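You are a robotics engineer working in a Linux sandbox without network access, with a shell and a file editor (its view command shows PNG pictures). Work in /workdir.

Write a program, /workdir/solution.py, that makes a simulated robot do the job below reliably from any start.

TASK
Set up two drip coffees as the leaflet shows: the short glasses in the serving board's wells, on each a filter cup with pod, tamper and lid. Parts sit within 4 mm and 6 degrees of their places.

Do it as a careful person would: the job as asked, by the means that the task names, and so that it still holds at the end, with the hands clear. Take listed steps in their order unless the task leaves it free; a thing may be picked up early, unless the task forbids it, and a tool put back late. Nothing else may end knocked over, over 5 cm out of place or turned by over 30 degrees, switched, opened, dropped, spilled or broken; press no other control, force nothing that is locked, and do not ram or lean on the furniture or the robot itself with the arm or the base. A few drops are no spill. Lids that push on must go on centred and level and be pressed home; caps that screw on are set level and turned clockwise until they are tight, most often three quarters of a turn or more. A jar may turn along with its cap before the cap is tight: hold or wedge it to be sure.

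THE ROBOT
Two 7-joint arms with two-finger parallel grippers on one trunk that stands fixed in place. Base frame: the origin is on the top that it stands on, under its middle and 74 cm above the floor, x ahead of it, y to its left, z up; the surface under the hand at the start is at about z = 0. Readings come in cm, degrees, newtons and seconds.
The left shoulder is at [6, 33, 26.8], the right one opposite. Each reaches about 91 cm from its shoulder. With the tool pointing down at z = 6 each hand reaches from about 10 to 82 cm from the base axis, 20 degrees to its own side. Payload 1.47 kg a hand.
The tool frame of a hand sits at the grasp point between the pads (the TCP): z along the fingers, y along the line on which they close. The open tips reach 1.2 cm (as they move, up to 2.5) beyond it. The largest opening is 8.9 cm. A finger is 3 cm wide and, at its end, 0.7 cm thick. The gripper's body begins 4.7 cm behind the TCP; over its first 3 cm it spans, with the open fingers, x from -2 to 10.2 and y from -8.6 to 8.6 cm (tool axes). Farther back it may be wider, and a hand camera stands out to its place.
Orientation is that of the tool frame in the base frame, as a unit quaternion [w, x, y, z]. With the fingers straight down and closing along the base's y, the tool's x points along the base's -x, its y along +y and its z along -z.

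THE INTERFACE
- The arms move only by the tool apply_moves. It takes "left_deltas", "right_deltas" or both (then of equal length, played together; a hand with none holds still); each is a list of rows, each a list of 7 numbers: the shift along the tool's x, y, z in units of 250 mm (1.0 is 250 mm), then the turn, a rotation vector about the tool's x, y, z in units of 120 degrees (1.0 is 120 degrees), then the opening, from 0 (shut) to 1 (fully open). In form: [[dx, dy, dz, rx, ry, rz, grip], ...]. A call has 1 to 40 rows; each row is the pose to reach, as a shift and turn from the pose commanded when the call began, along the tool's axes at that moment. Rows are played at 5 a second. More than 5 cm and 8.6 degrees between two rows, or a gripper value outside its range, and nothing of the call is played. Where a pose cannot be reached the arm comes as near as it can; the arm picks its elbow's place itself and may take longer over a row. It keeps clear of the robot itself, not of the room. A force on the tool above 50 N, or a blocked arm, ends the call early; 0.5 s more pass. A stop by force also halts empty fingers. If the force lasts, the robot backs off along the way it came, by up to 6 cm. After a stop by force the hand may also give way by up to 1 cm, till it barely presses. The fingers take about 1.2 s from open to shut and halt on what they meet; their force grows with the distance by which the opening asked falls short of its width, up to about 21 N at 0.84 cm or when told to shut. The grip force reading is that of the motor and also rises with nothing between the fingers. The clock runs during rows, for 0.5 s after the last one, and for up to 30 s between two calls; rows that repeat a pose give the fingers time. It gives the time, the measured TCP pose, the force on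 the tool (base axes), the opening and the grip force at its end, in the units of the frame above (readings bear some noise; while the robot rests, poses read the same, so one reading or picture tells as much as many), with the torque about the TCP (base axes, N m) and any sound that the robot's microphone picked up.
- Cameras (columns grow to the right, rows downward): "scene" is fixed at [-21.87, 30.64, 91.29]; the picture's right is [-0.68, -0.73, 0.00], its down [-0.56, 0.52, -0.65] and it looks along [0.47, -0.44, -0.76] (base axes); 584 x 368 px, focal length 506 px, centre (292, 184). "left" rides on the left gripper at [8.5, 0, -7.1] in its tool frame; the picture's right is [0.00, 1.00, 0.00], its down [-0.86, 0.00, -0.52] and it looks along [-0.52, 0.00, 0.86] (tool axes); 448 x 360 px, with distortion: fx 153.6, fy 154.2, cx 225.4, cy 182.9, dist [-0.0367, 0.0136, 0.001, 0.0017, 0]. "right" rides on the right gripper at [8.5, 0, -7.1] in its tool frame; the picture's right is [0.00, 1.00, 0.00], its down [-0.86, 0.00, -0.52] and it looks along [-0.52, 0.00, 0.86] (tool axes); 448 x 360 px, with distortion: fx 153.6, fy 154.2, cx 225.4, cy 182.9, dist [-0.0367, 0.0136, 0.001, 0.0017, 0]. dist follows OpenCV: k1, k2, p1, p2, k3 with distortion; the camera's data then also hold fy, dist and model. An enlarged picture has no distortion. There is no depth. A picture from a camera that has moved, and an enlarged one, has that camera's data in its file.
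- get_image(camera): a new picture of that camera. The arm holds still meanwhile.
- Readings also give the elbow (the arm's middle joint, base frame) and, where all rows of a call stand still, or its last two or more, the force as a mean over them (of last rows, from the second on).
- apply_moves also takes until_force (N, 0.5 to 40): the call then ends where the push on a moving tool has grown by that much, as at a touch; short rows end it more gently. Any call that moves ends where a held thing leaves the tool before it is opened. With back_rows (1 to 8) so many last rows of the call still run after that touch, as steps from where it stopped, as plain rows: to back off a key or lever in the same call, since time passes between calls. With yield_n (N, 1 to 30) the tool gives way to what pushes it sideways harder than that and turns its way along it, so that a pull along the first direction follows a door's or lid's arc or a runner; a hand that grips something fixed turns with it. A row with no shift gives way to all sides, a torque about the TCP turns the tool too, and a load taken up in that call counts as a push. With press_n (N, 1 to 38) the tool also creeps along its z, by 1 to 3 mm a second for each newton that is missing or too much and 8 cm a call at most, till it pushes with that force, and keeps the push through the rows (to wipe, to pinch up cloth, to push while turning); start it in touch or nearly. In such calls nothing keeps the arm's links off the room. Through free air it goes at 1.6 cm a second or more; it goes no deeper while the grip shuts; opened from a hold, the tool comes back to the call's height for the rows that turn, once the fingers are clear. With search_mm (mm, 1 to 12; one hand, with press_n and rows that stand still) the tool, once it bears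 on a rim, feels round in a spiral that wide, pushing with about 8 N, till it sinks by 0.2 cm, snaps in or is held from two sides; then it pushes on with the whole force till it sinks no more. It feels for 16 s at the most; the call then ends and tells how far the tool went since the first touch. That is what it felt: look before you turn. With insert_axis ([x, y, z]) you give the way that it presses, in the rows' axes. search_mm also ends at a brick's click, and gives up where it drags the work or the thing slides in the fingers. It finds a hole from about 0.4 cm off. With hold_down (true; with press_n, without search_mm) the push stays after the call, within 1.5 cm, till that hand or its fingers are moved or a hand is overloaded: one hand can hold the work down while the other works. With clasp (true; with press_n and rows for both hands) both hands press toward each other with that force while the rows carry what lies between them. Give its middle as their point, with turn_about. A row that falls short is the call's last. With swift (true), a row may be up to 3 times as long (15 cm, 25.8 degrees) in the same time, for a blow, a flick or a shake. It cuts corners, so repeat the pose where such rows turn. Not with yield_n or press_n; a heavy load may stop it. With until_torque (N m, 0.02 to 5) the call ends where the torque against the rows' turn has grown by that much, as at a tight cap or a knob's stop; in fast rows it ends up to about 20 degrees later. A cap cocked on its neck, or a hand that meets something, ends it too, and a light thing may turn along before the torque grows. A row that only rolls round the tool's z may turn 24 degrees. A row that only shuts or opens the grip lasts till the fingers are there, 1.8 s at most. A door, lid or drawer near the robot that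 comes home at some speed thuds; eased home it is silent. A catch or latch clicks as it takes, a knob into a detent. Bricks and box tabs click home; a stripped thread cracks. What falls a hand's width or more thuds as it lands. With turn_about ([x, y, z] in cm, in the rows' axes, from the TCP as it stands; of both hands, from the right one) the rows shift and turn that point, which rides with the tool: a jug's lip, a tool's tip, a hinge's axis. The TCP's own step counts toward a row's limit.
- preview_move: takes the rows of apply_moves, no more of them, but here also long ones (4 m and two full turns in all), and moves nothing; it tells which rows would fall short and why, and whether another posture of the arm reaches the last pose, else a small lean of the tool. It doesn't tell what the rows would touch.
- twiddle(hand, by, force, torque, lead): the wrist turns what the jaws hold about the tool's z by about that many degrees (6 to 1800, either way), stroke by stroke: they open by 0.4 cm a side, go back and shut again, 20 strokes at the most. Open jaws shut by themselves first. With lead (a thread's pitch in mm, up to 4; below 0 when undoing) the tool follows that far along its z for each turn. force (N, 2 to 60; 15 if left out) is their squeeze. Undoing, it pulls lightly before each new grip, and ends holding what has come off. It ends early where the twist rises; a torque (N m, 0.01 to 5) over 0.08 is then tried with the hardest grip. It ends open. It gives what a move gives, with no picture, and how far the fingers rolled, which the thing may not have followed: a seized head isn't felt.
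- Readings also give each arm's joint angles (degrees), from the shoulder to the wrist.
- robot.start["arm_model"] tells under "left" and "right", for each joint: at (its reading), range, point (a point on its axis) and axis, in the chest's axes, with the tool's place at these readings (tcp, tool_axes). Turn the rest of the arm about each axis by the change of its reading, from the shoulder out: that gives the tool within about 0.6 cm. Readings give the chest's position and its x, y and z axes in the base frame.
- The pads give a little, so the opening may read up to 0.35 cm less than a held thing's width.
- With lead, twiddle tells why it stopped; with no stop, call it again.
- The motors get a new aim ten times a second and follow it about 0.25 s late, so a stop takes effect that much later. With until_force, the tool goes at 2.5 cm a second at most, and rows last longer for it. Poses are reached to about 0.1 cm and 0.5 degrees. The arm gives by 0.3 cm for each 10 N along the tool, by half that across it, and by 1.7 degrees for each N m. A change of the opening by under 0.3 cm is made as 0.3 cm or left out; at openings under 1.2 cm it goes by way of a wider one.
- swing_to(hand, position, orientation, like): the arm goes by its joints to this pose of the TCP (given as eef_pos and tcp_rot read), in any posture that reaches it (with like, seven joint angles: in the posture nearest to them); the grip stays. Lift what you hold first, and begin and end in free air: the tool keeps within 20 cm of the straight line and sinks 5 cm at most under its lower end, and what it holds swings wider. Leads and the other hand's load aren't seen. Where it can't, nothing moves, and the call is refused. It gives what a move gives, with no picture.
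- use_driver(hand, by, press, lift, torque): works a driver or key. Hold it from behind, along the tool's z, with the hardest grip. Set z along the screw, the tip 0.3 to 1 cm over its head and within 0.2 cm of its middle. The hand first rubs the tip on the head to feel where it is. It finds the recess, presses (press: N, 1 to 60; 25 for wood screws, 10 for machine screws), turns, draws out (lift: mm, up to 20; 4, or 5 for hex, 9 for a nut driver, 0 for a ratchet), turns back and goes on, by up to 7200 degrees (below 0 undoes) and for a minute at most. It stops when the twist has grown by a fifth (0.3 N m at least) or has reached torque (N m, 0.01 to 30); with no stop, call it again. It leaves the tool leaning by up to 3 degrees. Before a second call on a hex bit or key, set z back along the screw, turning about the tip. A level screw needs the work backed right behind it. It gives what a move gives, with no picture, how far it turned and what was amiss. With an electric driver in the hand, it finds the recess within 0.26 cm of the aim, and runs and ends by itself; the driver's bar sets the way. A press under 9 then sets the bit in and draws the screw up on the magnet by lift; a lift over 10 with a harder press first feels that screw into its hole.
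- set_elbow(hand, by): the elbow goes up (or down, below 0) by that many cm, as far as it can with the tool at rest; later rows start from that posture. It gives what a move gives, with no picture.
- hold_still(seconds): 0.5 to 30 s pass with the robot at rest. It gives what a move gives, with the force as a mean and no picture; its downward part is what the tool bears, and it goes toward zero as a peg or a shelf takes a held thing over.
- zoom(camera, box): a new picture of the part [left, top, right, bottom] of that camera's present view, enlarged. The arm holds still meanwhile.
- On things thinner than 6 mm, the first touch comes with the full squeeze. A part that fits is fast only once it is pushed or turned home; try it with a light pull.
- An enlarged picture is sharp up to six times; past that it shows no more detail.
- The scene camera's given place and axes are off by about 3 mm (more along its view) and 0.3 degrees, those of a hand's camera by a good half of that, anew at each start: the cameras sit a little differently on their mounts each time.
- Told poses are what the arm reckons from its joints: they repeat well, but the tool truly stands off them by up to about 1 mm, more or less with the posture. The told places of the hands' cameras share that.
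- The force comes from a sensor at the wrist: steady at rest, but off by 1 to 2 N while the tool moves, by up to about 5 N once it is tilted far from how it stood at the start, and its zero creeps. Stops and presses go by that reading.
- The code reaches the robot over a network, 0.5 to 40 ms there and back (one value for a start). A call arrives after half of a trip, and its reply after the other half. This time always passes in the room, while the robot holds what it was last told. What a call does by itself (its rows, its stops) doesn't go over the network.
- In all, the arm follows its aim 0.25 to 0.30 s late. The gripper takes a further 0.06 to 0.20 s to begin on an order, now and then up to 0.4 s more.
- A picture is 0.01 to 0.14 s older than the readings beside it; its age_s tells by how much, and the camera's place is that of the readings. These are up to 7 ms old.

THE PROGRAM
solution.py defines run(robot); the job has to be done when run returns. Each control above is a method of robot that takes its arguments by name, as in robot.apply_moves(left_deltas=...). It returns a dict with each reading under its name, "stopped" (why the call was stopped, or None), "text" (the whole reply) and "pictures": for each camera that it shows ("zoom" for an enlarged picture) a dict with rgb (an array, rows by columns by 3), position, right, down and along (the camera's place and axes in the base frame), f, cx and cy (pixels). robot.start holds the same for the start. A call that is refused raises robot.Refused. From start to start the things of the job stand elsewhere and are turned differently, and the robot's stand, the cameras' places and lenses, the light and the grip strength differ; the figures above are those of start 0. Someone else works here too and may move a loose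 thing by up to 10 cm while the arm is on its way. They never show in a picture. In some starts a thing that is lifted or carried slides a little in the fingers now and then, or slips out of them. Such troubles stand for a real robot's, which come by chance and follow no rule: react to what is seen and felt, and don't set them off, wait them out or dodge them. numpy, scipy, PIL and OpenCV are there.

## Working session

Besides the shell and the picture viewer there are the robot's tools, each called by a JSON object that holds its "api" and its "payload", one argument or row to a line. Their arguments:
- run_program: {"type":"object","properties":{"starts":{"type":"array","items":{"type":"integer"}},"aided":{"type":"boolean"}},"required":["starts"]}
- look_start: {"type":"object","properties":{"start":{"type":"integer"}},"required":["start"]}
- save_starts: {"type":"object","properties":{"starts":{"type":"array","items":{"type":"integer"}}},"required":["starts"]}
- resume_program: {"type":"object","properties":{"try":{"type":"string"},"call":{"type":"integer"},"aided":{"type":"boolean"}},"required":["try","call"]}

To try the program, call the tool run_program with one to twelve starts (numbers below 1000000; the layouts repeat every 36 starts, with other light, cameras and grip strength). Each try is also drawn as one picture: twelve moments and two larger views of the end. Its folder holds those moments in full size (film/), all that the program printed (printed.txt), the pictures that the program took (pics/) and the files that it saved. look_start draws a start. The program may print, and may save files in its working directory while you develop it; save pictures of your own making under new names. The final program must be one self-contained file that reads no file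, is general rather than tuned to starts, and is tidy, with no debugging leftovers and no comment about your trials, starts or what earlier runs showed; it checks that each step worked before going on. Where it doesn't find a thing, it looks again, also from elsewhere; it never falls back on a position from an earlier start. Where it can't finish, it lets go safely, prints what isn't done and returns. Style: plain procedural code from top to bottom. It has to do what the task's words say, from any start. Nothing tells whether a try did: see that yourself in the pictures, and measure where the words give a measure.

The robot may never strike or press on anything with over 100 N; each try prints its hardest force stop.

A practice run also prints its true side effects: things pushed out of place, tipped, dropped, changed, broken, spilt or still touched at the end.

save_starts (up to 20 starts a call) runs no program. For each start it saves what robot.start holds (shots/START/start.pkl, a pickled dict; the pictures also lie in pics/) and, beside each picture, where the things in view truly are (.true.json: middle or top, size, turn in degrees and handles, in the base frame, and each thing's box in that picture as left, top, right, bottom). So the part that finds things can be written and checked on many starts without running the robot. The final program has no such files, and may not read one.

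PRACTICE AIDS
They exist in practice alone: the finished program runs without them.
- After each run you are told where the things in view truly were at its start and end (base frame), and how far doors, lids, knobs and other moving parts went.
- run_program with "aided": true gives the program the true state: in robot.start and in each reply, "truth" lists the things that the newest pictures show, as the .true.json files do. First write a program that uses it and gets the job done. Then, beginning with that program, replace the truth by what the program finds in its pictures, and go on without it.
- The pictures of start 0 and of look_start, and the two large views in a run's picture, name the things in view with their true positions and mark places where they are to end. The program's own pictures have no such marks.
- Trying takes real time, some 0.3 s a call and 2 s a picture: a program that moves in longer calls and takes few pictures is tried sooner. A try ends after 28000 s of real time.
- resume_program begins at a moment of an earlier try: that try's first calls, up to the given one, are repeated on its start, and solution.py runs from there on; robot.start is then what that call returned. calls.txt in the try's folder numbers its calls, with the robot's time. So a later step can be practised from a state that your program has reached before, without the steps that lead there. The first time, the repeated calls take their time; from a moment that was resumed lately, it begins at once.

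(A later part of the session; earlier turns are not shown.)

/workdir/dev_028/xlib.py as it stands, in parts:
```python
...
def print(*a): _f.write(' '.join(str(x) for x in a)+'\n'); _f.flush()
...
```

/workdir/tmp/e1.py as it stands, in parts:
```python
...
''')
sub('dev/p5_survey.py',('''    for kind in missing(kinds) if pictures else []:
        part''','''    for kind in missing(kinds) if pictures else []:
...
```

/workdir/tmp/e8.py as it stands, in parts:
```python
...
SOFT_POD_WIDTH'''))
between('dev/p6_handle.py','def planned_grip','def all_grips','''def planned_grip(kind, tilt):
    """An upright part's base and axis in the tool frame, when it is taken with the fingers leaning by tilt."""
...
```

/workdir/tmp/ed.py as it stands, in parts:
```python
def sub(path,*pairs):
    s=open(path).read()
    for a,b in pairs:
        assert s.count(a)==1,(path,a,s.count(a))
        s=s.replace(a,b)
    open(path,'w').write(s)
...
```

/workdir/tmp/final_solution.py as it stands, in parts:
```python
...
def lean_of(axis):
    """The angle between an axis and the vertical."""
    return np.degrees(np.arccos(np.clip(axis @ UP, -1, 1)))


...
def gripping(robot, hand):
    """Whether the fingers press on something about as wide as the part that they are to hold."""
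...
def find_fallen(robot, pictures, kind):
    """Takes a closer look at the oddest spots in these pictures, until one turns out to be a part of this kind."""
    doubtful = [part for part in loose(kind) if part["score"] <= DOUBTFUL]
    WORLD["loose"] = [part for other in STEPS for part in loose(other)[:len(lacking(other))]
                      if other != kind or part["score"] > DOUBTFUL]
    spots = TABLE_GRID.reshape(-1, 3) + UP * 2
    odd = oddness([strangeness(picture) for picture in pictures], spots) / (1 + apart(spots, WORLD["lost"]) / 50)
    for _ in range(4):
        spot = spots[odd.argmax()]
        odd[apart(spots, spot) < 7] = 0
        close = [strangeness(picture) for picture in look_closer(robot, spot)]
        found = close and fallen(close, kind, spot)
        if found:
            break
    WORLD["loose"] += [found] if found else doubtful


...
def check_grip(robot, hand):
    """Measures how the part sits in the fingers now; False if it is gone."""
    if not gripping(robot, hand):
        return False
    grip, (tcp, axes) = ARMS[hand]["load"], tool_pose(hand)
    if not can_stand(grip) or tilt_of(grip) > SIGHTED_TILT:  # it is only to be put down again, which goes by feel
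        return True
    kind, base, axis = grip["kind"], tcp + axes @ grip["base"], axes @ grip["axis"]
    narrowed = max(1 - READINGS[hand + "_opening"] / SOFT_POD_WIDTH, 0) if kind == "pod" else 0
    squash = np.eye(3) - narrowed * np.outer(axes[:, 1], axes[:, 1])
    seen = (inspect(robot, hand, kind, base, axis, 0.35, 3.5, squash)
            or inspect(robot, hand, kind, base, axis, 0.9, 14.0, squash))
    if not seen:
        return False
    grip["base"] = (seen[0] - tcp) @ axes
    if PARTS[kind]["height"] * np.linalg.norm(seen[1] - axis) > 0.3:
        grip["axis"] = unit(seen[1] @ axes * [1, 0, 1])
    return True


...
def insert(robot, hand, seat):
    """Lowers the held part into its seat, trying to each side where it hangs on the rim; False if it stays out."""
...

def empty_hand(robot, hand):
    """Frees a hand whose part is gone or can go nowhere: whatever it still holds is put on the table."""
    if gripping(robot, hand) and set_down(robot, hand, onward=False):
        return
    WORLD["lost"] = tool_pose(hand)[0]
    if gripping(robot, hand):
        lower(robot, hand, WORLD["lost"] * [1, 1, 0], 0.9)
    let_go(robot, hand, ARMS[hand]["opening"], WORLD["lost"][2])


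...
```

{"api": "run_program", "payload": {
  "starts": [108,109,110,111,112,113,114,115,116,117,118,119]
}}

```text
start 108: the program ran to its end; ended at 359 s after 287 calls; force stops 0; side effects: none; picture: runs/029_start108/film.png
truly, at the start (base frame, cm): serving board middle [32.7, -3.4, 1.2], turned -79.0 degrees; short glass middle [12.6, 1.3, 3.9], turned 133.0 degrees; filter cup middle [31.4, 33.1, 2.9], turned 34.0 degrees; coffee pod middle [19.3, -9.1, 0.8], turned -12.0 degrees; coffee tamper middle [41.5, 10.0, 1.5], turned 23.0 degrees; filter lid middle [45.6, -9.4, 1.5], turned -164.0 degrees; short glass middle [16.7, -18.3, 3.9], turned -152.0 degrees; filter cup middle [36.1, -40.8, 2.9], turned -76.0 degrees; coffee pod middle [38.9, -29.5, 0.8], turned 129.0 degrees; coffee tamper middle [32.1, -21.2, 1.5], turned -157.0 degrees; filter lid middle [49.7, -28.9, 1.5], turned -73.0 degrees; coffee leaflet middle [66.4, -0.4, 13.3], turned -84.0 degrees
truly, at the end (base frame, cm): serving board middle [32.7, -3.4, 1.2], turned -79.0 degrees; short glass middle [31.4, 2.8, 5.1], turned 163.0 degrees; filter cup middle [33.9, -9.4, 11.3], turned 4.0 degrees; coffee pod middle [33.8, -9.4, 10.0], turned 3.0 degrees; coffee tamper middle [31.4, 2.7, 12.3], turned 23.0 degrees; filter lid middle [31.4, 2.8, 15.1], turned -141.0 degrees; short glass middle [34.0, -9.4, 5.1], turned -168.0 degrees; filter cup middle [31.4, 2.9, 11.3], turned -8.0 degrees; coffee pod middle [31.4, 2.8, 10.0], turned 170.0 degrees; coffee tamper middle [34.0, -9.6, 12.3], turned -150.0 degrees; filter lid middle [34.0, -9.4, 15.1], turned -44.0 degrees
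All parts of both coffees are set in.

start 109: the program ran to its end; ended at 338 s after 269 calls; force stops 0; side effects: none; picture: runs/029_start109/film.png
truly, at the start (base frame, cm): serving board middle [43.4, -18.2, 1.2], turned -32.0 degrees; short glass middle [41.4, -31.1, 3.9], turned 51.0 degrees; filter cup middle [8.2, -7.7, 2.9], turned 146.0 degrees; coffee pod middle [24.1, -27.5, 0.8], turned -84.0 degrees; coffee tamper middle [26.3, -8.1, 1.5], turned -65.0 degrees; filter lid middle [35.5, 4.0, 1.5], turned 81.0 degrees; short glass middle [44.8, -45.2, 3.9], turned -28.0 degrees; filter cup middle [67.4, -38.3, 2.9], turned -126.0 degrees; coffee pod middle [59.0, -32.4, 0.8], turned -68.0 degrees; coffee tamper middle [62.6, -15.9, 1.5], turned 17.0 degrees; filter lid middle [43.2, -3.0, 1.5], turned -135.0 degrees; coffee leaflet middle [67.3, 7.4, 13.3], turned -36.0 degrees
truly, at the end (base frame, cm): serving board middle [43.4, -18.2, 1.2], turned -32.0 degrees; short glass middle [38.2, -14.9, 5.1], turned 81.0 degrees; filter cup middle [38.3, -14.9, 11.3], turned 172.0 degrees; coffee tamper middle [38.3, -15.0, 12.3], turned -80.0 degrees; filter lid middle [48.7, -21.5, 15.1], turned 43.0 degrees; short glass middle [48.6, -21.6, 5.1], turned 2.0 degrees; filter cup middle [48.7, -21.5, 11.3], turned -107.0 degrees; coffee pod middle [48.7, -21.6, 10.0], turned -46.0 degrees; coffee tamper middle [48.8, -21.5, 12.3], turned 17.0 degrees; filter lid middle [38.3, -14.9, 15.1], turned -142.0 degrees
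All parts of both coffees are set in.

start 110: the program ran to its end; ended at 421 s after 308 calls; force stops 0; side effects: none; picture: runs/029_start110/film.png
truly, at the start (base frame, cm): serving board middle [20.7, -26.8, 1.2], turned -102.0 degrees; short glass middle [36.6, -20.2, 3.9], turned 24.0 degrees; filter cup middle [21.4, 13.9, 2.9], turned -71.0 degrees; coffee pod middle [35.5, -1.6, 0.8], turned -51.0 degrees; coffee tamper middle [35.2, 12.6, 1.5], turned 27.0 degrees; filter lid middle [17.0, -0.7, 1.5], turned 174.0 degrees; short glass middle [43.5, -54.6, 3.9], turned 68.0 degrees; filter cup middle [30.1, -58.7, 2.9], turned -7.0 degrees; coffee pod middle [37.4, -43.0, 0.8], turned 82.0 degrees; coffee tamper middle [12.6, -46.4, 1.5], turned 109.0 degrees; filter lid middle [44.2, -32.9, 1.5], turned 83.0 degrees; coffee leaflet middle [61.9, -26.7, 13.3], turned -95.0 degrees
truly, at the end (base frame, cm): serving board middle [20.7, -26.8, 1.2], turned -102.0 degrees; short glass middle [22.1, -20.7, 5.1], turned -7.0 degrees; filter cup middle [22.2, -20.7, 11.3], turned -116.0 degrees; coffee pod middle [22.1, -20.7, 10.0], turned -95.0 degrees; coffee tamper middle [22.1, -20.6, 12.3], turned -34.0 degrees; filter lid middle [22.2, -20.6, 15.1], turned 136.0 degrees; short glass middle [19.5, -32.8, 5.1], turned -45.0 degrees; filter cup middle [19.5, -32.8, 11.3], turned -15.0 degrees; coffee pod middle [19.6, -32.8, 10.0], turned -20.0 degrees; filter lid middle [19.6, -32.7, 15.1], turned 15.0 degrees
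All parts of both coffees are set in.

start 111: the program ran to its end; ended at 338 s after 261 calls; force stops 0; side effects: none; picture: runs/029_start111/film.png
truly, at the start (base frame, cm): serving board middle [28.2, -9.7, 1.2], turned -56.0 degrees; short glass middle [13.2, -9.7, 3.9], turned 41.0 degrees; filter cup middle [6.2, 13.4, 2.9], turned -151.0 degrees; coffee pod middle [41.9, -11.0, 0.8], turned 88.0 degrees; coffee tamper middle [37.7, 3.6, 1.5], turned -12.0 degrees; filter lid middle [29.2, 15.8, 1.5], turned 25.0 degrees; short glass middle [37.3, -32.8, 3.9], turned 145.0 degrees; filter cup middle [52.3, -34.1, 2.9], turned 153.0 degrees; coffee pod middle [18.5, -18.5, 0.8], turned -17.0 degrees; coffee tamper middle [27.0, -28.6, 1.5], turned -91.0 degrees; filter lid middle [57.1, -19.5, 1.5], turned 13.0 degrees; coffee leaflet middle [57.9, 9.1, 13.3], turned -57.0 degrees
truly, at the end (base frame, cm): serving board middle [28.2, -9.7, 1.2], turned -56.0 degrees; short glass middle [24.8, -4.4, 5.1], turned 43.0 degrees; filter cup middle [24.7, -4.4, 11.3], turned 96.0 degrees; coffee pod middle [31.7, -14.8, 10.0], turned 99.0 degrees; coffee tamper middle [31.8, -14.7, 12.3], turned -30.0 degrees; filter lid middle [31.8, -14.8, 15.1], turned 2.0 degrees; short glass middle [31.7, -14.8, 5.1], turned -174.0 degrees; filter cup middle [31.8, -14.8, 11.3], turned -169.0 degrees; filter lid middle [24.7, -4.5, 15.1], turned 58.0 degrees
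All parts of both coffees are set in.

start 112: the program ran to its end; ended at 372 s after 307 calls; force stops 0; side effects: none; picture: runs/029_start112/film.png
truly, at the start (base frame, cm): serving board middle [42.2, 22.1, 1.2], turned -139.0 degrees; short glass middle [70.4, 40.7, 3.9], turned 12.0 degrees; filter cup middle [53.1, 52.3, 2.9], turned -168.0 degrees; coffee pod middle [61.7, 29.8, 0.8], turned -24.0 degrees; coffee tamper middle [76.5, 20.4, 1.5], turned 88.0 degrees; filter lid middle [26.5, 10.8, 1.5], turned 12.0 degrees; short glass middle [10.1, 21.0, 3.9], turned 146.0 degrees; filter cup middle [32.5, 32.2, 2.9], turned -97.0 degrees; coffee pod middle [28.8, -8.2, 0.8], turned 6.0 degrees; coffee tamper middle [49.2, 5.5, 1.5], turned -24.0 degrees; filter lid middle [16.7, 2.2, 1.5], turned -132.0 degrees; coffee leaflet middle [57.4, -9.9, 13.3], turned -135.0 degrees
truly, at the end (base frame, cm): serving board middle [42.2, 22.1, 1.2], turned -139.0 degrees; short glass middle [46.9, 26.2, 5.1], turned -4.0 degrees; filter cup middle [47.0, 26.2, 11.3], turned 162.0 degrees; coffee pod middle [37.6, 17.9, 10.0], turned -50.0 degrees; filter lid middle [47.1, 26.1, 15.1], turned 35.0 degrees; short glass middle [37.5, 18.0, 5.1], turned -170.0 degrees; filter cup middle [37.6, 17.9, 11.3], turned -134.0 degrees; coffee tamper middle [47.1, 26.1, 12.3], turned -32.0 degrees; filter lid middle [37.6, 17.9, 15.1], turned -108.0 degrees
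All parts of both coffees are set in.

start 113: the program ran to its end; ended at 358 s after 275 calls; force stops 0; side effects: none; picture: runs/029_start113/film.png
truly, at the start (base frame, cm): serving board middle [33.0, -0.6, 1.2], turned 83.0 degrees; short glass middle [47.0, 16.1, 3.9], turned 72.0 degrees; filter cup middle [35.6, 39.7, 2.9], turned 5.0 degrees; coffee pod middle [47.9, 7.1, 0.8], turned -54.0 degrees; coffee tamper middle [16.1, 14.2, 1.5], turned -26.0 degrees; filter lid middle [37.9, 24.7, 1.5], turned -44.0 degrees; short glass middle [37.2, -20.6, 3.9], turned 132.0 degrees; filter cup middle [11.4, -21.4, 2.9], turned 157.0 degrees; coffee pod middle [40.1, -30.8, 0.8], turned 92.0 degrees; coffee tamper middle [18.6, 6.3, 1.5], turned -101.0 degrees; filter lid middle [47.4, -8.8, 1.5], turned 15.0 degrees; coffee leaflet middle [65.4, -2.5, 13.3], turned -99.0 degrees
truly, at the end (base frame, cm): serving board middle [33.0, -0.6, 1.2], turned 83.0 degrees; short glass middle [33.7, 5.5, 5.1], turned 50.0 degrees; filter cup middle [33.8, 5.4, 11.3], turned -55.0 degrees; coffee pod middle [31.9, -6.8, 10.0], turned -53.0 degrees; coffee tamper middle [32.2, -6.9, 12.3], turned -55.0 degrees; filter lid middle [33.8, 5.3, 15.1], turned -74.0 degrees; short glass middle [32.1, -6.7, 5.1], turned 154.0 degrees; filter cup middle [32.1, -6.8, 11.3], turned 127.0 degrees; coffee pod middle [33.8, 5.5, 10.0], turned 146.0 degrees; coffee tamper middle [33.9, 5.3, 12.3], turned -78.0 degrees; filter lid middle [32.0, -6.8, 15.1], turned 30.0 degrees
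All parts of both coffees are set in.

start 114: the program ran to its end; ended at 377 s after 302 calls; force stops 0; side effects: none; picture: runs/029_start114/film.png
truly, at the start (base frame, cm): serving board middle [34.5, -18.7, 1.2], turned -80.0 degrees; short glass middle [16.1, 4.2, 3.9], turned 2.0 degrees; filter cup middle [14.3, -20.0, 2.9], turned 61.0 degrees; coffee pod middle [32.9, 0.7, 0.8], turned 26.0 degrees; coffee tamper middle [24.5, 19.8, 1.5], turned 10.0 degrees; filter lid middle [46.7, 6.4, 1.5], turned 27.0 degrees; short glass middle [52.9, -51.7, 3.9], turned 172.0 degrees; filter cup middle [38.7, -53.1, 2.9], turned -167.0 degrees; coffee pod middle [20.0, -33.8, 0.8], turned -2.0 degrees; coffee tamper middle [48.4, -7.8, 1.5], turned -175.0 degrees; filter lid middle [52.8, -22.1, 1.5], turned -149.0 degrees; coffee leaflet middle [63.1, 3.8, 13.3], turned -76.0 degrees
truly, at the end (base frame, cm): serving board middle [34.5, -18.7, 1.2], turned -80.0 degrees; short glass middle [33.3, -12.7, 5.1], turned -36.0 degrees; filter cup middle [33.3, -12.7, 11.3], turned 29.0 degrees; coffee pod middle [35.5, -24.8, 10.0], turned -12.0 degrees; coffee tamper middle [35.5, -24.9, 12.3], turned -46.0 degrees; filter lid middle [33.4, -12.6, 15.1], turned 94.0 degrees; short glass middle [35.6, -24.9, 5.1], turned -150.0 degrees; filter cup middle [35.5, -24.9, 11.3], turned -122.0 degrees; coffee pod middle [33.3, -12.6, 10.0], turned -50.0 degrees; coffee tamper middle [33.4, -12.7, 12.3], turned 168.0 degrees; filter lid middle [35.6, -24.8, 15.1], turned -127.0 degrees
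All parts of both coffees are set in.

start 115: the program ran to its end; ended at 320 s after 250 calls; force stops 0; side effects: none; picture: runs/029_start115/film.png
truly, at the start (base frame, cm): serving board middle [42.2, -19.9, 1.2], turned -31.0 degrees; short glass middle [37.2, -32.4, 3.9], turned -128.0 degrees; filter cup middle [12.9, 1.1, 2.9], turned -23.0 degrees; coffee pod middle [25.2, -32.6, 0.8], turned -33.0 degrees; coffee tamper middle [19.6, -14.3, 1.5], turned 106.0 degrees; filter lid middle [54.1, -10.2, 1.5], turned -48.0 degrees; short glass middle [33.8, -43.6, 3.9], turned 130.0 degrees; filter cup middle [54.4, -57.5, 2.9], turned -117.0 degrees; coffee pod middle [45.4, -39.6, 0.8], turned -75.0 degrees; coffee tamper middle [70.7, -30.1, 1.5], turned 68.0 degrees; filter lid middle [62.1, -24.6, 1.5], turned -66.0 degrees; coffee leaflet middle [49.6, 11.1, 13.3], turned -34.0 degrees
truly, at the end (base frame, cm): serving board middle [42.2, -19.9, 1.2], turned -31.0 degrees; short glass middle [47.6, -23.1, 5.1], turned -114.0 degrees; filter cup middle [36.9, -16.7, 11.3], turned -17.0 degrees; coffee pod middle [36.9, -16.7, 10.0], turned -15.0 degrees; filter lid middle [37.0, -16.7, 15.1], turned -41.0 degrees; short glass middle [36.8, -16.8, 5.1], turned -177.0 degrees; filter cup middle [47.6, -23.2, 11.3], turned -42.0 degrees; coffee pod middle [47.7, -23.1, 10.0], turned -48.0 degrees; coffee tamper middle [47.6, -23.1, 12.3], turned 83.0 degrees; filter lid middle [47.6, -23.1, 15.1], turned -59.0 degrees; coffee leaflet middle [49.6, 11.1, 13.3], turned -34.0 degrees
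All parts of both coffees are set in.

start 116: the program ran to its end; ended at 404 s after 303 calls; force stops 0; side effects: none; picture: runs/029_start116/film.png
truly, at the start (base frame, cm): serving board middle [57.3, 17.4, 1.2], turned -163.0 degrees; short glass middle [79.6, 11.4, 3.9], turned -134.0 degrees; filter cup middle [71.6, 47.9, 2.9], turned 130.0 degrees; coffee pod middle [86.9, 30.2, 0.8], turned -130.0 degrees; coffee tamper middle [77.8, 28.8, 1.5], turned 50.0 degrees; filter lid middle [56.3, 31.6, 1.5], turned -36.0 degrees; short glass middle [37.1, 14.3, 3.9], turned -97.0 degrees; filter cup middle [24.8, 10.6, 2.9], turned -116.0 degrees; coffee pod middle [38.6, 26.2, 0.8], turned 21.0 degrees; coffee tamper middle [59.8, 3.6, 1.5], turned -123.0 degrees; filter lid middle [41.3, -0.6, 1.5], turned 84.0 degrees; coffee leaflet middle [62.2, -15.1, 13.3], turned -175.0 degrees
truly, at the end (base frame, cm): serving board middle [57.3, 17.4, 1.2], turned -163.0 degrees; short glass middle [63.2, 19.2, 5.1], turned -103.0 degrees; filter cup middle [63.4, 19.2, 11.3], turned 69.0 degrees; coffee pod middle [63.3, 19.2, 10.0], turned -149.0 degrees; coffee tamper middle [63.4, 19.3, 12.3], turned 35.0 degrees; filter lid middle [63.4, 19.3, 15.1], turned -51.0 degrees; short glass middle [51.4, 15.6, 5.1], turned -111.0 degrees; filter cup middle [51.4, 15.6, 11.3], turned -138.0 degrees; coffee pod middle [51.4, 15.8, 10.0], turned 7.0 degrees; coffee tamper middle [51.4, 15.6, 12.3], turned -115.0 degrees; filter lid middle [51.4, 15.6, 15.1], turned 84.0 degrees
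All parts of both coffees are set in.

start 117: the program ran to its end; ended at 368 s after 290 calls; force stops 0; side effects: none; picture: runs/029_start117/film.png
truly, at the start (base frame, cm): serving board middle [33.6, -9.4, 1.2], turned -88.0 degrees; short glass middle [13.4, -0.3, 3.9], turned -131.0 degrees; filter cup middle [13.1, 18.3, 2.9], turned -59.0 degrees; coffee pod middle [41.7, 11.1, 0.8], turned 29.0 degrees; coffee tamper middle [48.0, -17.0, 1.5], turned -21.0 degrees; filter lid middle [46.8, -2.2, 1.5], turned -41.0 degrees; short glass middle [13.8, -9.6, 3.9], turned -4.0 degrees; filter cup middle [55.8, -31.8, 2.9], turned -44.0 degrees; coffee pod middle [27.1, -38.2, 0.8], turned 93.0 degrees; coffee tamper middle [35.9, -40.3, 1.5], turned -106.0 degrees; filter lid middle [20.7, -19.2, 1.5], turned -154.0 degrees; coffee leaflet middle [64.8, 3.9, 13.3], turned -87.0 degrees
truly, at the end (base frame, cm): serving board middle [33.6, -9.4, 1.2], turned -88.0 degrees; short glass middle [33.9, -15.6, 5.1], turned -131.0 degrees; filter cup middle [33.8, -15.7, 11.3], turned -22.0 degrees; coffee pod middle [33.7, -15.7, 10.0], turned 5.0 degrees; coffee tamper middle [33.8, -15.8, 12.3], turned -27.0 degrees; filter lid middle [33.8, -15.7, 15.1], turned -64.0 degrees; filter cup middle [33.4, -3.2, 11.3], turned 0.0 degrees; coffee pod middle [33.4, -3.1, 10.0], turned 121.0 degrees; coffee tamper middle [33.5, -3.2, 12.3], turned -46.0 degrees; filter lid middle [33.4, -3.2, 15.1], turned -146.0 degrees
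All parts of both coffees are set in.

start 118: the program ran to its end; ended at 375 s after 303 calls; force stops 0; side effects: none; picture: runs/029_start118/film.png
truly, at the start (base frame, cm): serving board middle [30.2, -8.7, 1.2], turned -78.0 degrees; short glass middle [38.3, 16.6, 3.9], turned -48.0 degrees; filter cup middle [22.3, 15.7, 2.9], turned 78.0 degrees; coffee pod middle [13.7, 5.8, 0.8], turned 163.0 degrees; coffee tamper middle [43.7, -9.0, 1.5], turned -146.0 degrees; filter lid middle [43.5, 7.1, 1.5], turned 70.0 degrees; short glass middle [49.0, -28.6, 3.9], turned -10.0 degrees; filter cup middle [33.2, -43.1, 2.9], turned 65.0 degrees; coffee pod middle [38.2, -27.8, 0.8], turned 3.0 degrees; coffee tamper middle [14.2, -14.0, 1.5], turned -12.0 degrees; filter lid middle [45.2, -18.0, 1.5], turned 160.0 degrees; coffee leaflet middle [62.7, 5.5, 13.3], turned -81.0 degrees
truly, at the end (base frame, cm): serving board middle [30.2, -8.7, 1.2], turned -78.0 degrees; short glass middle [31.6, -14.7, 5.1], turned -70.0 degrees; filter cup middle [31.6, -14.6, 11.3], turned 48.0 degrees; coffee tamper middle [28.9, -2.5, 12.3], turned -124.0 degrees; filter lid middle [28.8, -2.5, 15.1], turned 78.0 degrees; short glass middle [28.9, -2.6, 5.1], turned 34.0 degrees; filter cup middle [28.8, -2.5, 11.3], turned 140.0 degrees; coffee pod middle [31.7, -14.6, 10.0], turned 8.0 degrees; filter lid middle [31.5, -14.6, 15.1], turned 153.0 degrees
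All parts of both coffees are set in.

start 119: the program ran to its end; ended at 346 s after 271 calls; force stops 0; side effects: none; picture: runs/029_start119/film.png
truly, at the start (base frame, cm): serving board middle [29.8, -23.0, 1.2], turned -48.0 degrees; short glass middle [11.8, -11.8, 3.9], turned -58.0 degrees; filter cup middle [22.7, -0.7, 2.9], turned -67.0 degrees; coffee pod middle [16.4, 10.2, 0.8], turned 4.0 degrees; coffee tamper middle [36.3, 6.1, 1.5], turned 155.0 degrees; filter lid middle [40.4, -2.9, 1.5], turned -103.0 degrees; short glass middle [63.3, -46.1, 3.9], turned 17.0 degrees; filter cup middle [46.8, -51.5, 2.9], turned -116.0 degrees; coffee pod middle [54.8, -40.5, 0.8], turned 93.0 degrees; coffee tamper middle [23.9, -44.4, 1.5], turned 25.0 degrees; filter lid middle [50.8, -31.8, 1.5], turned -19.0 degrees; coffee leaflet middle [55.1, 5.8, 13.3], turned -56.0 degrees
truly, at the end (base frame, cm): serving board middle [29.8, -23.0, 1.2], turned -48.0 degrees; short glass middle [25.6, -18.4, 5.1], turned -80.0 degrees; filter cup middle [33.8, -27.7, 11.3], turned -68.0 degrees; coffee pod middle [25.5, -18.3, 10.0], turned -36.0 degrees; coffee tamper middle [33.7, -27.8, 12.3], turned 110.0 degrees; filter lid middle [33.7, -27.8, 15.1], turned -148.0 degrees; short glass middle [33.9, -27.6, 5.1], turned 46.0 degrees; filter cup middle [25.4, -18.4, 11.3], turned -74.0 degrees; coffee pod middle [33.8, -27.5, 10.0], turned 137.0 degrees; coffee tamper middle [25.5, -18.2, 12.3], turned -157.0 degrees; filter lid middle [25.4, -18.4, 15.1], turned 14.0 degrees
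All parts of both coffees are set in.
```

```bash
cd /workdir && ls runs/029_start113 runs/029_start113/film; ls runs/029_start113/pics | tail -4; tail -3 runs/029_start113/calls.txt | cut -c1-200; cat tmp/fin.py
```

```text
runs/029_start113:
calls.txt
film
film.png
pics
printed.txt
solution.py

runs/029_start113/film:
00_0s.png
01_21s.png
02_44s.png
03_64s.png
04_88s.png
05_107s.png
06_134s.png
07_159s.png
08_198s.png
09_239s.png
10_306s.png
11_358s.png
302_zoom.json
302_zoom.png
308_zoom.json
308_zoom.png
273 356.1 s swing_to
274 356.9 s swing_to
275 357.7 s swing_to
import json,sys,numpy as np,collections
np.set_printoptions(precision=2,suppress=True,linewidth=200)
K={'short glass':'glass','filter cup':'cup','coffee pod':'pod','coffee tamper':'tamper','filter lid':'lid'}
Z=dict(glass=5.1,cup=11.3,pod=10.0,tamper=12.3,lid=15.1)
S=collections.defaultdict(list)
for d in sys.argv[1:]:
    P=json.load(open(d+'/pics.json')); last={}; board=None
    for p in P:
        for t in p['truth'] or []:
            if t['name']=='serving board': board=t
        if not board: continue
        h=np.array([np.cos(np.radians(board['yaw'])),np.sin(np.radians(board['yaw']))])
        for t in p['truth'] or []:
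            k=K.get(t['name'])
            for s in (-1,1):
                o=np.array(t['centre'][:2])-board['centre'][:2]-s*6.2*h
                if k and np.linalg.norm(o)<1.2 and abs(t['centre'][2]-Z[k])<0.7: last[k,s]=(o,t['tilt'],t['centre'][2]-Z[k])
    for (k,s),(o,tilt,dz) in last.items():
        par={'glass':None,'cup':'glass'}.get(k,'cup'); rel=o-(last[par,s][0] if par else 0)
        S[k].append((np.linalg.norm(o),np.linalg.norm(rel),tilt,dz))
        if np.linalg.norm(o)>0.3 or np.linalg.norm(rel)>0.3 or tilt>3: print(d,k,s,'abs',o,'rel',rel,'tilt',tilt,'dz %.1f'%dz)
for k,v in S.items():
    v=np.array(v); print(k,len(v),'abs pct50/90/max',np.percentile(v[:,0],[50,90,100]),'rel',np.percentile(v[:,1],[50,90,100]),'tilt',v[:,2].max(),'dz',v[:,3].min().round(2),v[:,3].max().round(2))
```

View /workdir/runs/029_start113/film.png

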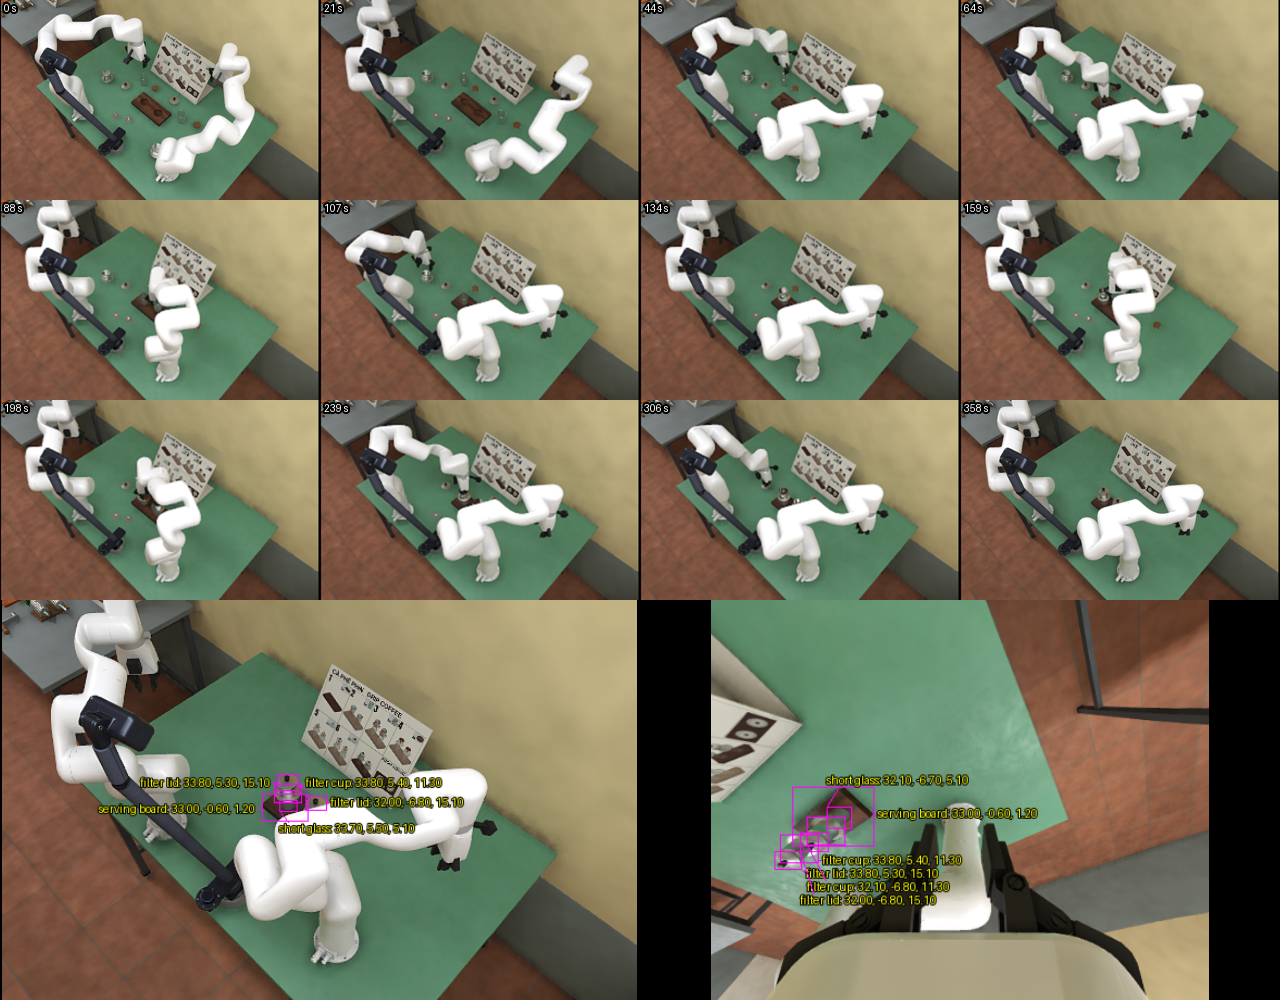

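```bash
cd /workdir && cat > tmp/meas.py <<'E'
import sys,numpy as np
Z={5.1:'glass',11.3:'cup',10.0:'pod',12.3:'tamper',15.1:'lid'}
for line in sys.stdin:
    if not line.strip(): continue
    head,*parts=line.split('|'); n,bx,by,yaw=head.split(); b=np.array([float(bx),float(by)]); a=np.radians(float(yaw)); h=6.2*np.array([np.cos(a),np.sin(a)])
    out=[]
    for p in parts:
        x,y,z=map(float,p.split()); k=min(Z,key=lambda q:abs(q-z))
        out.append((round(min(np.hypot(np.linalg.norm([x,y]-b-s*h),z-k) for s in(-1,1)),2),Z[k]))
    print(n,len(out),'worst',sorted(out,reverse=True)[:3])
E
python3 tmp/meas.py <<'E' | sed 's/np.float64//g'
108 32.7 -3.4 -79|31.4 2.8 5.1|33.9 -9.4 11.3|33.8 -9.4 10|31.4 2.7 12.3|31.4 2.8 15.1|34 -9.4 5.1|31.4 2.9 11.3|31.4 2.8 10|34 -9.6 12.3|34 -9.4 15.1
109 43.4 -18.2 -32|38.2 -14.9 5.1|38.3 -14.9 11.3|38.3 -15 12.3|48.7 -21.5 15.1|48.6 -21.6 5.1|48.7 -21.5 11.3|48.7 -21.6 10|48.8 -21.5 12.3|38.3 -14.9 15.1
110 20.7 -26.8 -102|22.1 -20.7 5.1|22.2 -20.7 11.3|22.1 -20.7 10|22.1 -20.6 12.3|22.2 -20.6 15.1|19.5 -32.8 5.1|19.5 -32.8 11.3|19.6 -32.8 10|19.6 -32.7 15.1
111 28.2 -9.7 -56|24.8 -4.4 5.1|24.7 -4.4 11.3|31.7 -14.8 10|31.8 -14.7 12.3|31.8 -14.8 15.1|31.7 -14.8 5.1|31.8 -14.8 11.3|24.7 -4.5 15.1
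112 42.2 22.1 -139|46.9 26.2 5.1|47 26.2 11.3|37.6 17.9 10|47.1 26.1 15.1|37.5 18 5.1|37.6 17.9 11.3|47.1 26.1 12.3|37.6 17.9 15.1
113 33 -0.6 83|33.7 5.5 5.1|33.8 5.4 11.3|31.9 -6.8 10|32.2 -6.9 12.3|33.8 5.3 15.1|32.1 -6.7 5.1|32.1 -6.8 11.3|33.8 5.5 10|33.9 5.3 12.3|32 -6.8 15.1
114 34.5 -18.7 -80|33.3 -12.7 5.1|33.3 -12.7 11.3|35.5 -24.8 10|35.5 -24.9 12.3|33.4 -12.6 15.1|35.6 -24.9 5.1|35.5 -24.9 11.3|33.3 -12.6 10|33.4 -12.7 12.3|35.6 -24.8 15.1
115 42.2 -19.9 -31|47.6 -23.1 5.1|36.9 -16.7 11.3|36.9 -16.7 10|37 -16.7 15.1|36.8 -16.8 5.1|47.6 -23.2 11.3|47.7 -23.1 10|47.6 -23.1 12.3|47.6 -23.1 15.1
116 57.3 17.4 -163|63.2 19.2 5.1|63.4 19.2 11.3|63.3 19.2 10|63.4 19.3 12.3|63.4 19.3 15.1|51.4 15.6 5.1|51.4 15.6 11.3|51.4 15.8 10|51.4 15.6 12.3|51.4 15.6 15.1
117 33.6 -9.4 -88|33.9 -15.6 5.1|33.8 -15.7 11.3|33.7 -15.7 10|33.8 -15.8 12.3|33.8 -15.7 15.1|33.4 -3.2 11.3|33.4 -3.1 10|33.5 -3.2 12.3|33.4 -3.2 15.1
118 30.2 -8.7 -78|31.6 -14.7 5.1|31.6 -14.6 11.3|28.9 -2.5 12.3|28.8 -2.5 15.1|28.9 -2.6 5.1|28.8 -2.5 11.3|31.7 -14.6 10|31.5 -14.6 15.1
119 29.8 -23 -48|25.6 -18.4 5.1|33.8 -27.7 11.3|25.5 -18.3 10|33.7 -27.8 12.3|33.7 -27.8 15.1|33.9 -27.6 5.1|25.4 -18.4 11.3|33.8 -27.5 10|25.5 -18.2 12.3|25.4 -18.4 15.1
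E
cut -d' ' -f4- runs/029_*/calls.txt | sed 's/[0-9.-]\+/N/g' | sort | uniq -c | sort -rn | head
```

```text
108 10 worst [((0.24), 'cup'), ((0.16), 'tamper'), ((0.16), 'pod')]
109 9 worst [((0.18), 'tamper'), ((0.16), 'lid'), ((0.16), 'cup')]
110 9 worst [((0.25), 'lid'), ((0.25), 'lid'), ((0.21), 'cup')]
111 8 worst [((0.19), 'tamper'), ((0.17), 'glass'), ((0.16), 'cup')]
112 8 worst [((0.23), 'tamper'), ((0.23), 'lid'), ((0.15), 'pod')]
113 10 worst [((0.35), 'pod'), ((0.29), 'tamper'), ((0.26), 'lid')]
114 10 worst [((0.16), 'glass'), ((0.16), 'cup'), ((0.12), 'tamper')]
115 9 worst [((0.19), 'pod'), ((0.14), 'cup'), ((0.13), 'glass')]
116 10 worst [((0.21), 'pod'), ((0.19), 'tamper'), ((0.19), 'lid')]
117 9 worst [((0.2), 'tamper'), ((0.16), 'pod'), ((0.12), 'tamper')]
118 8 worst [((0.27), 'pod'), ((0.2), 'cup'), ((0.18), 'lid')]
119 10 worst [((0.31), 'tamper'), ((0.31), 'lid'), ((0.25), 'lid')]
   1540 apply_moves
   1123 zoom
    761 swing_to
      1 hold_still
```

```bash
cd /workdir && python3 - <<'E'
import sys; sys.path.insert(0,'tmp')
from ed import *
sub('dev/p6_handle.py',("""            return
    empty_hand(robot, hand)
""","""            return
    if not gripping(robot, hand):
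        print(f"A {kind} has left the fingers short of its place and has to be found again.")
    empty_hand(robot, hand)
"""))
sub('dev/p5_survey.py',("""        if found:
            break
""","""        if found:
            print(f"The {kind} has been found, leaning by {lean_of(found['axis']):.0f} degrees.")
            break
"""))
E
python3 tmp/final.py && cp tmp/final_solution.py solution.py && cp -r dev dev_030 && grep -n "print(" solution.py
```

```text
1434 lines
1009:            print(f"The {kind} has been found, leaning by {lean_of(found['axis']):.0f} degrees.")
1321:        print(f"Not done well: a {kind} sits {off:.1f} cm off its place and leans by {lean:.0f} degrees.")
1383:        print(f"A {kind} has left the fingers short of its place and has to be found again.")
1411:        print("The leaflet or the board was not found.")
1429:        print(f"The robot refused a call: {refusal}")
1434:    print("Not set in: " + ", ".join(undone) if undone else "All parts of both coffees are set in.")
```

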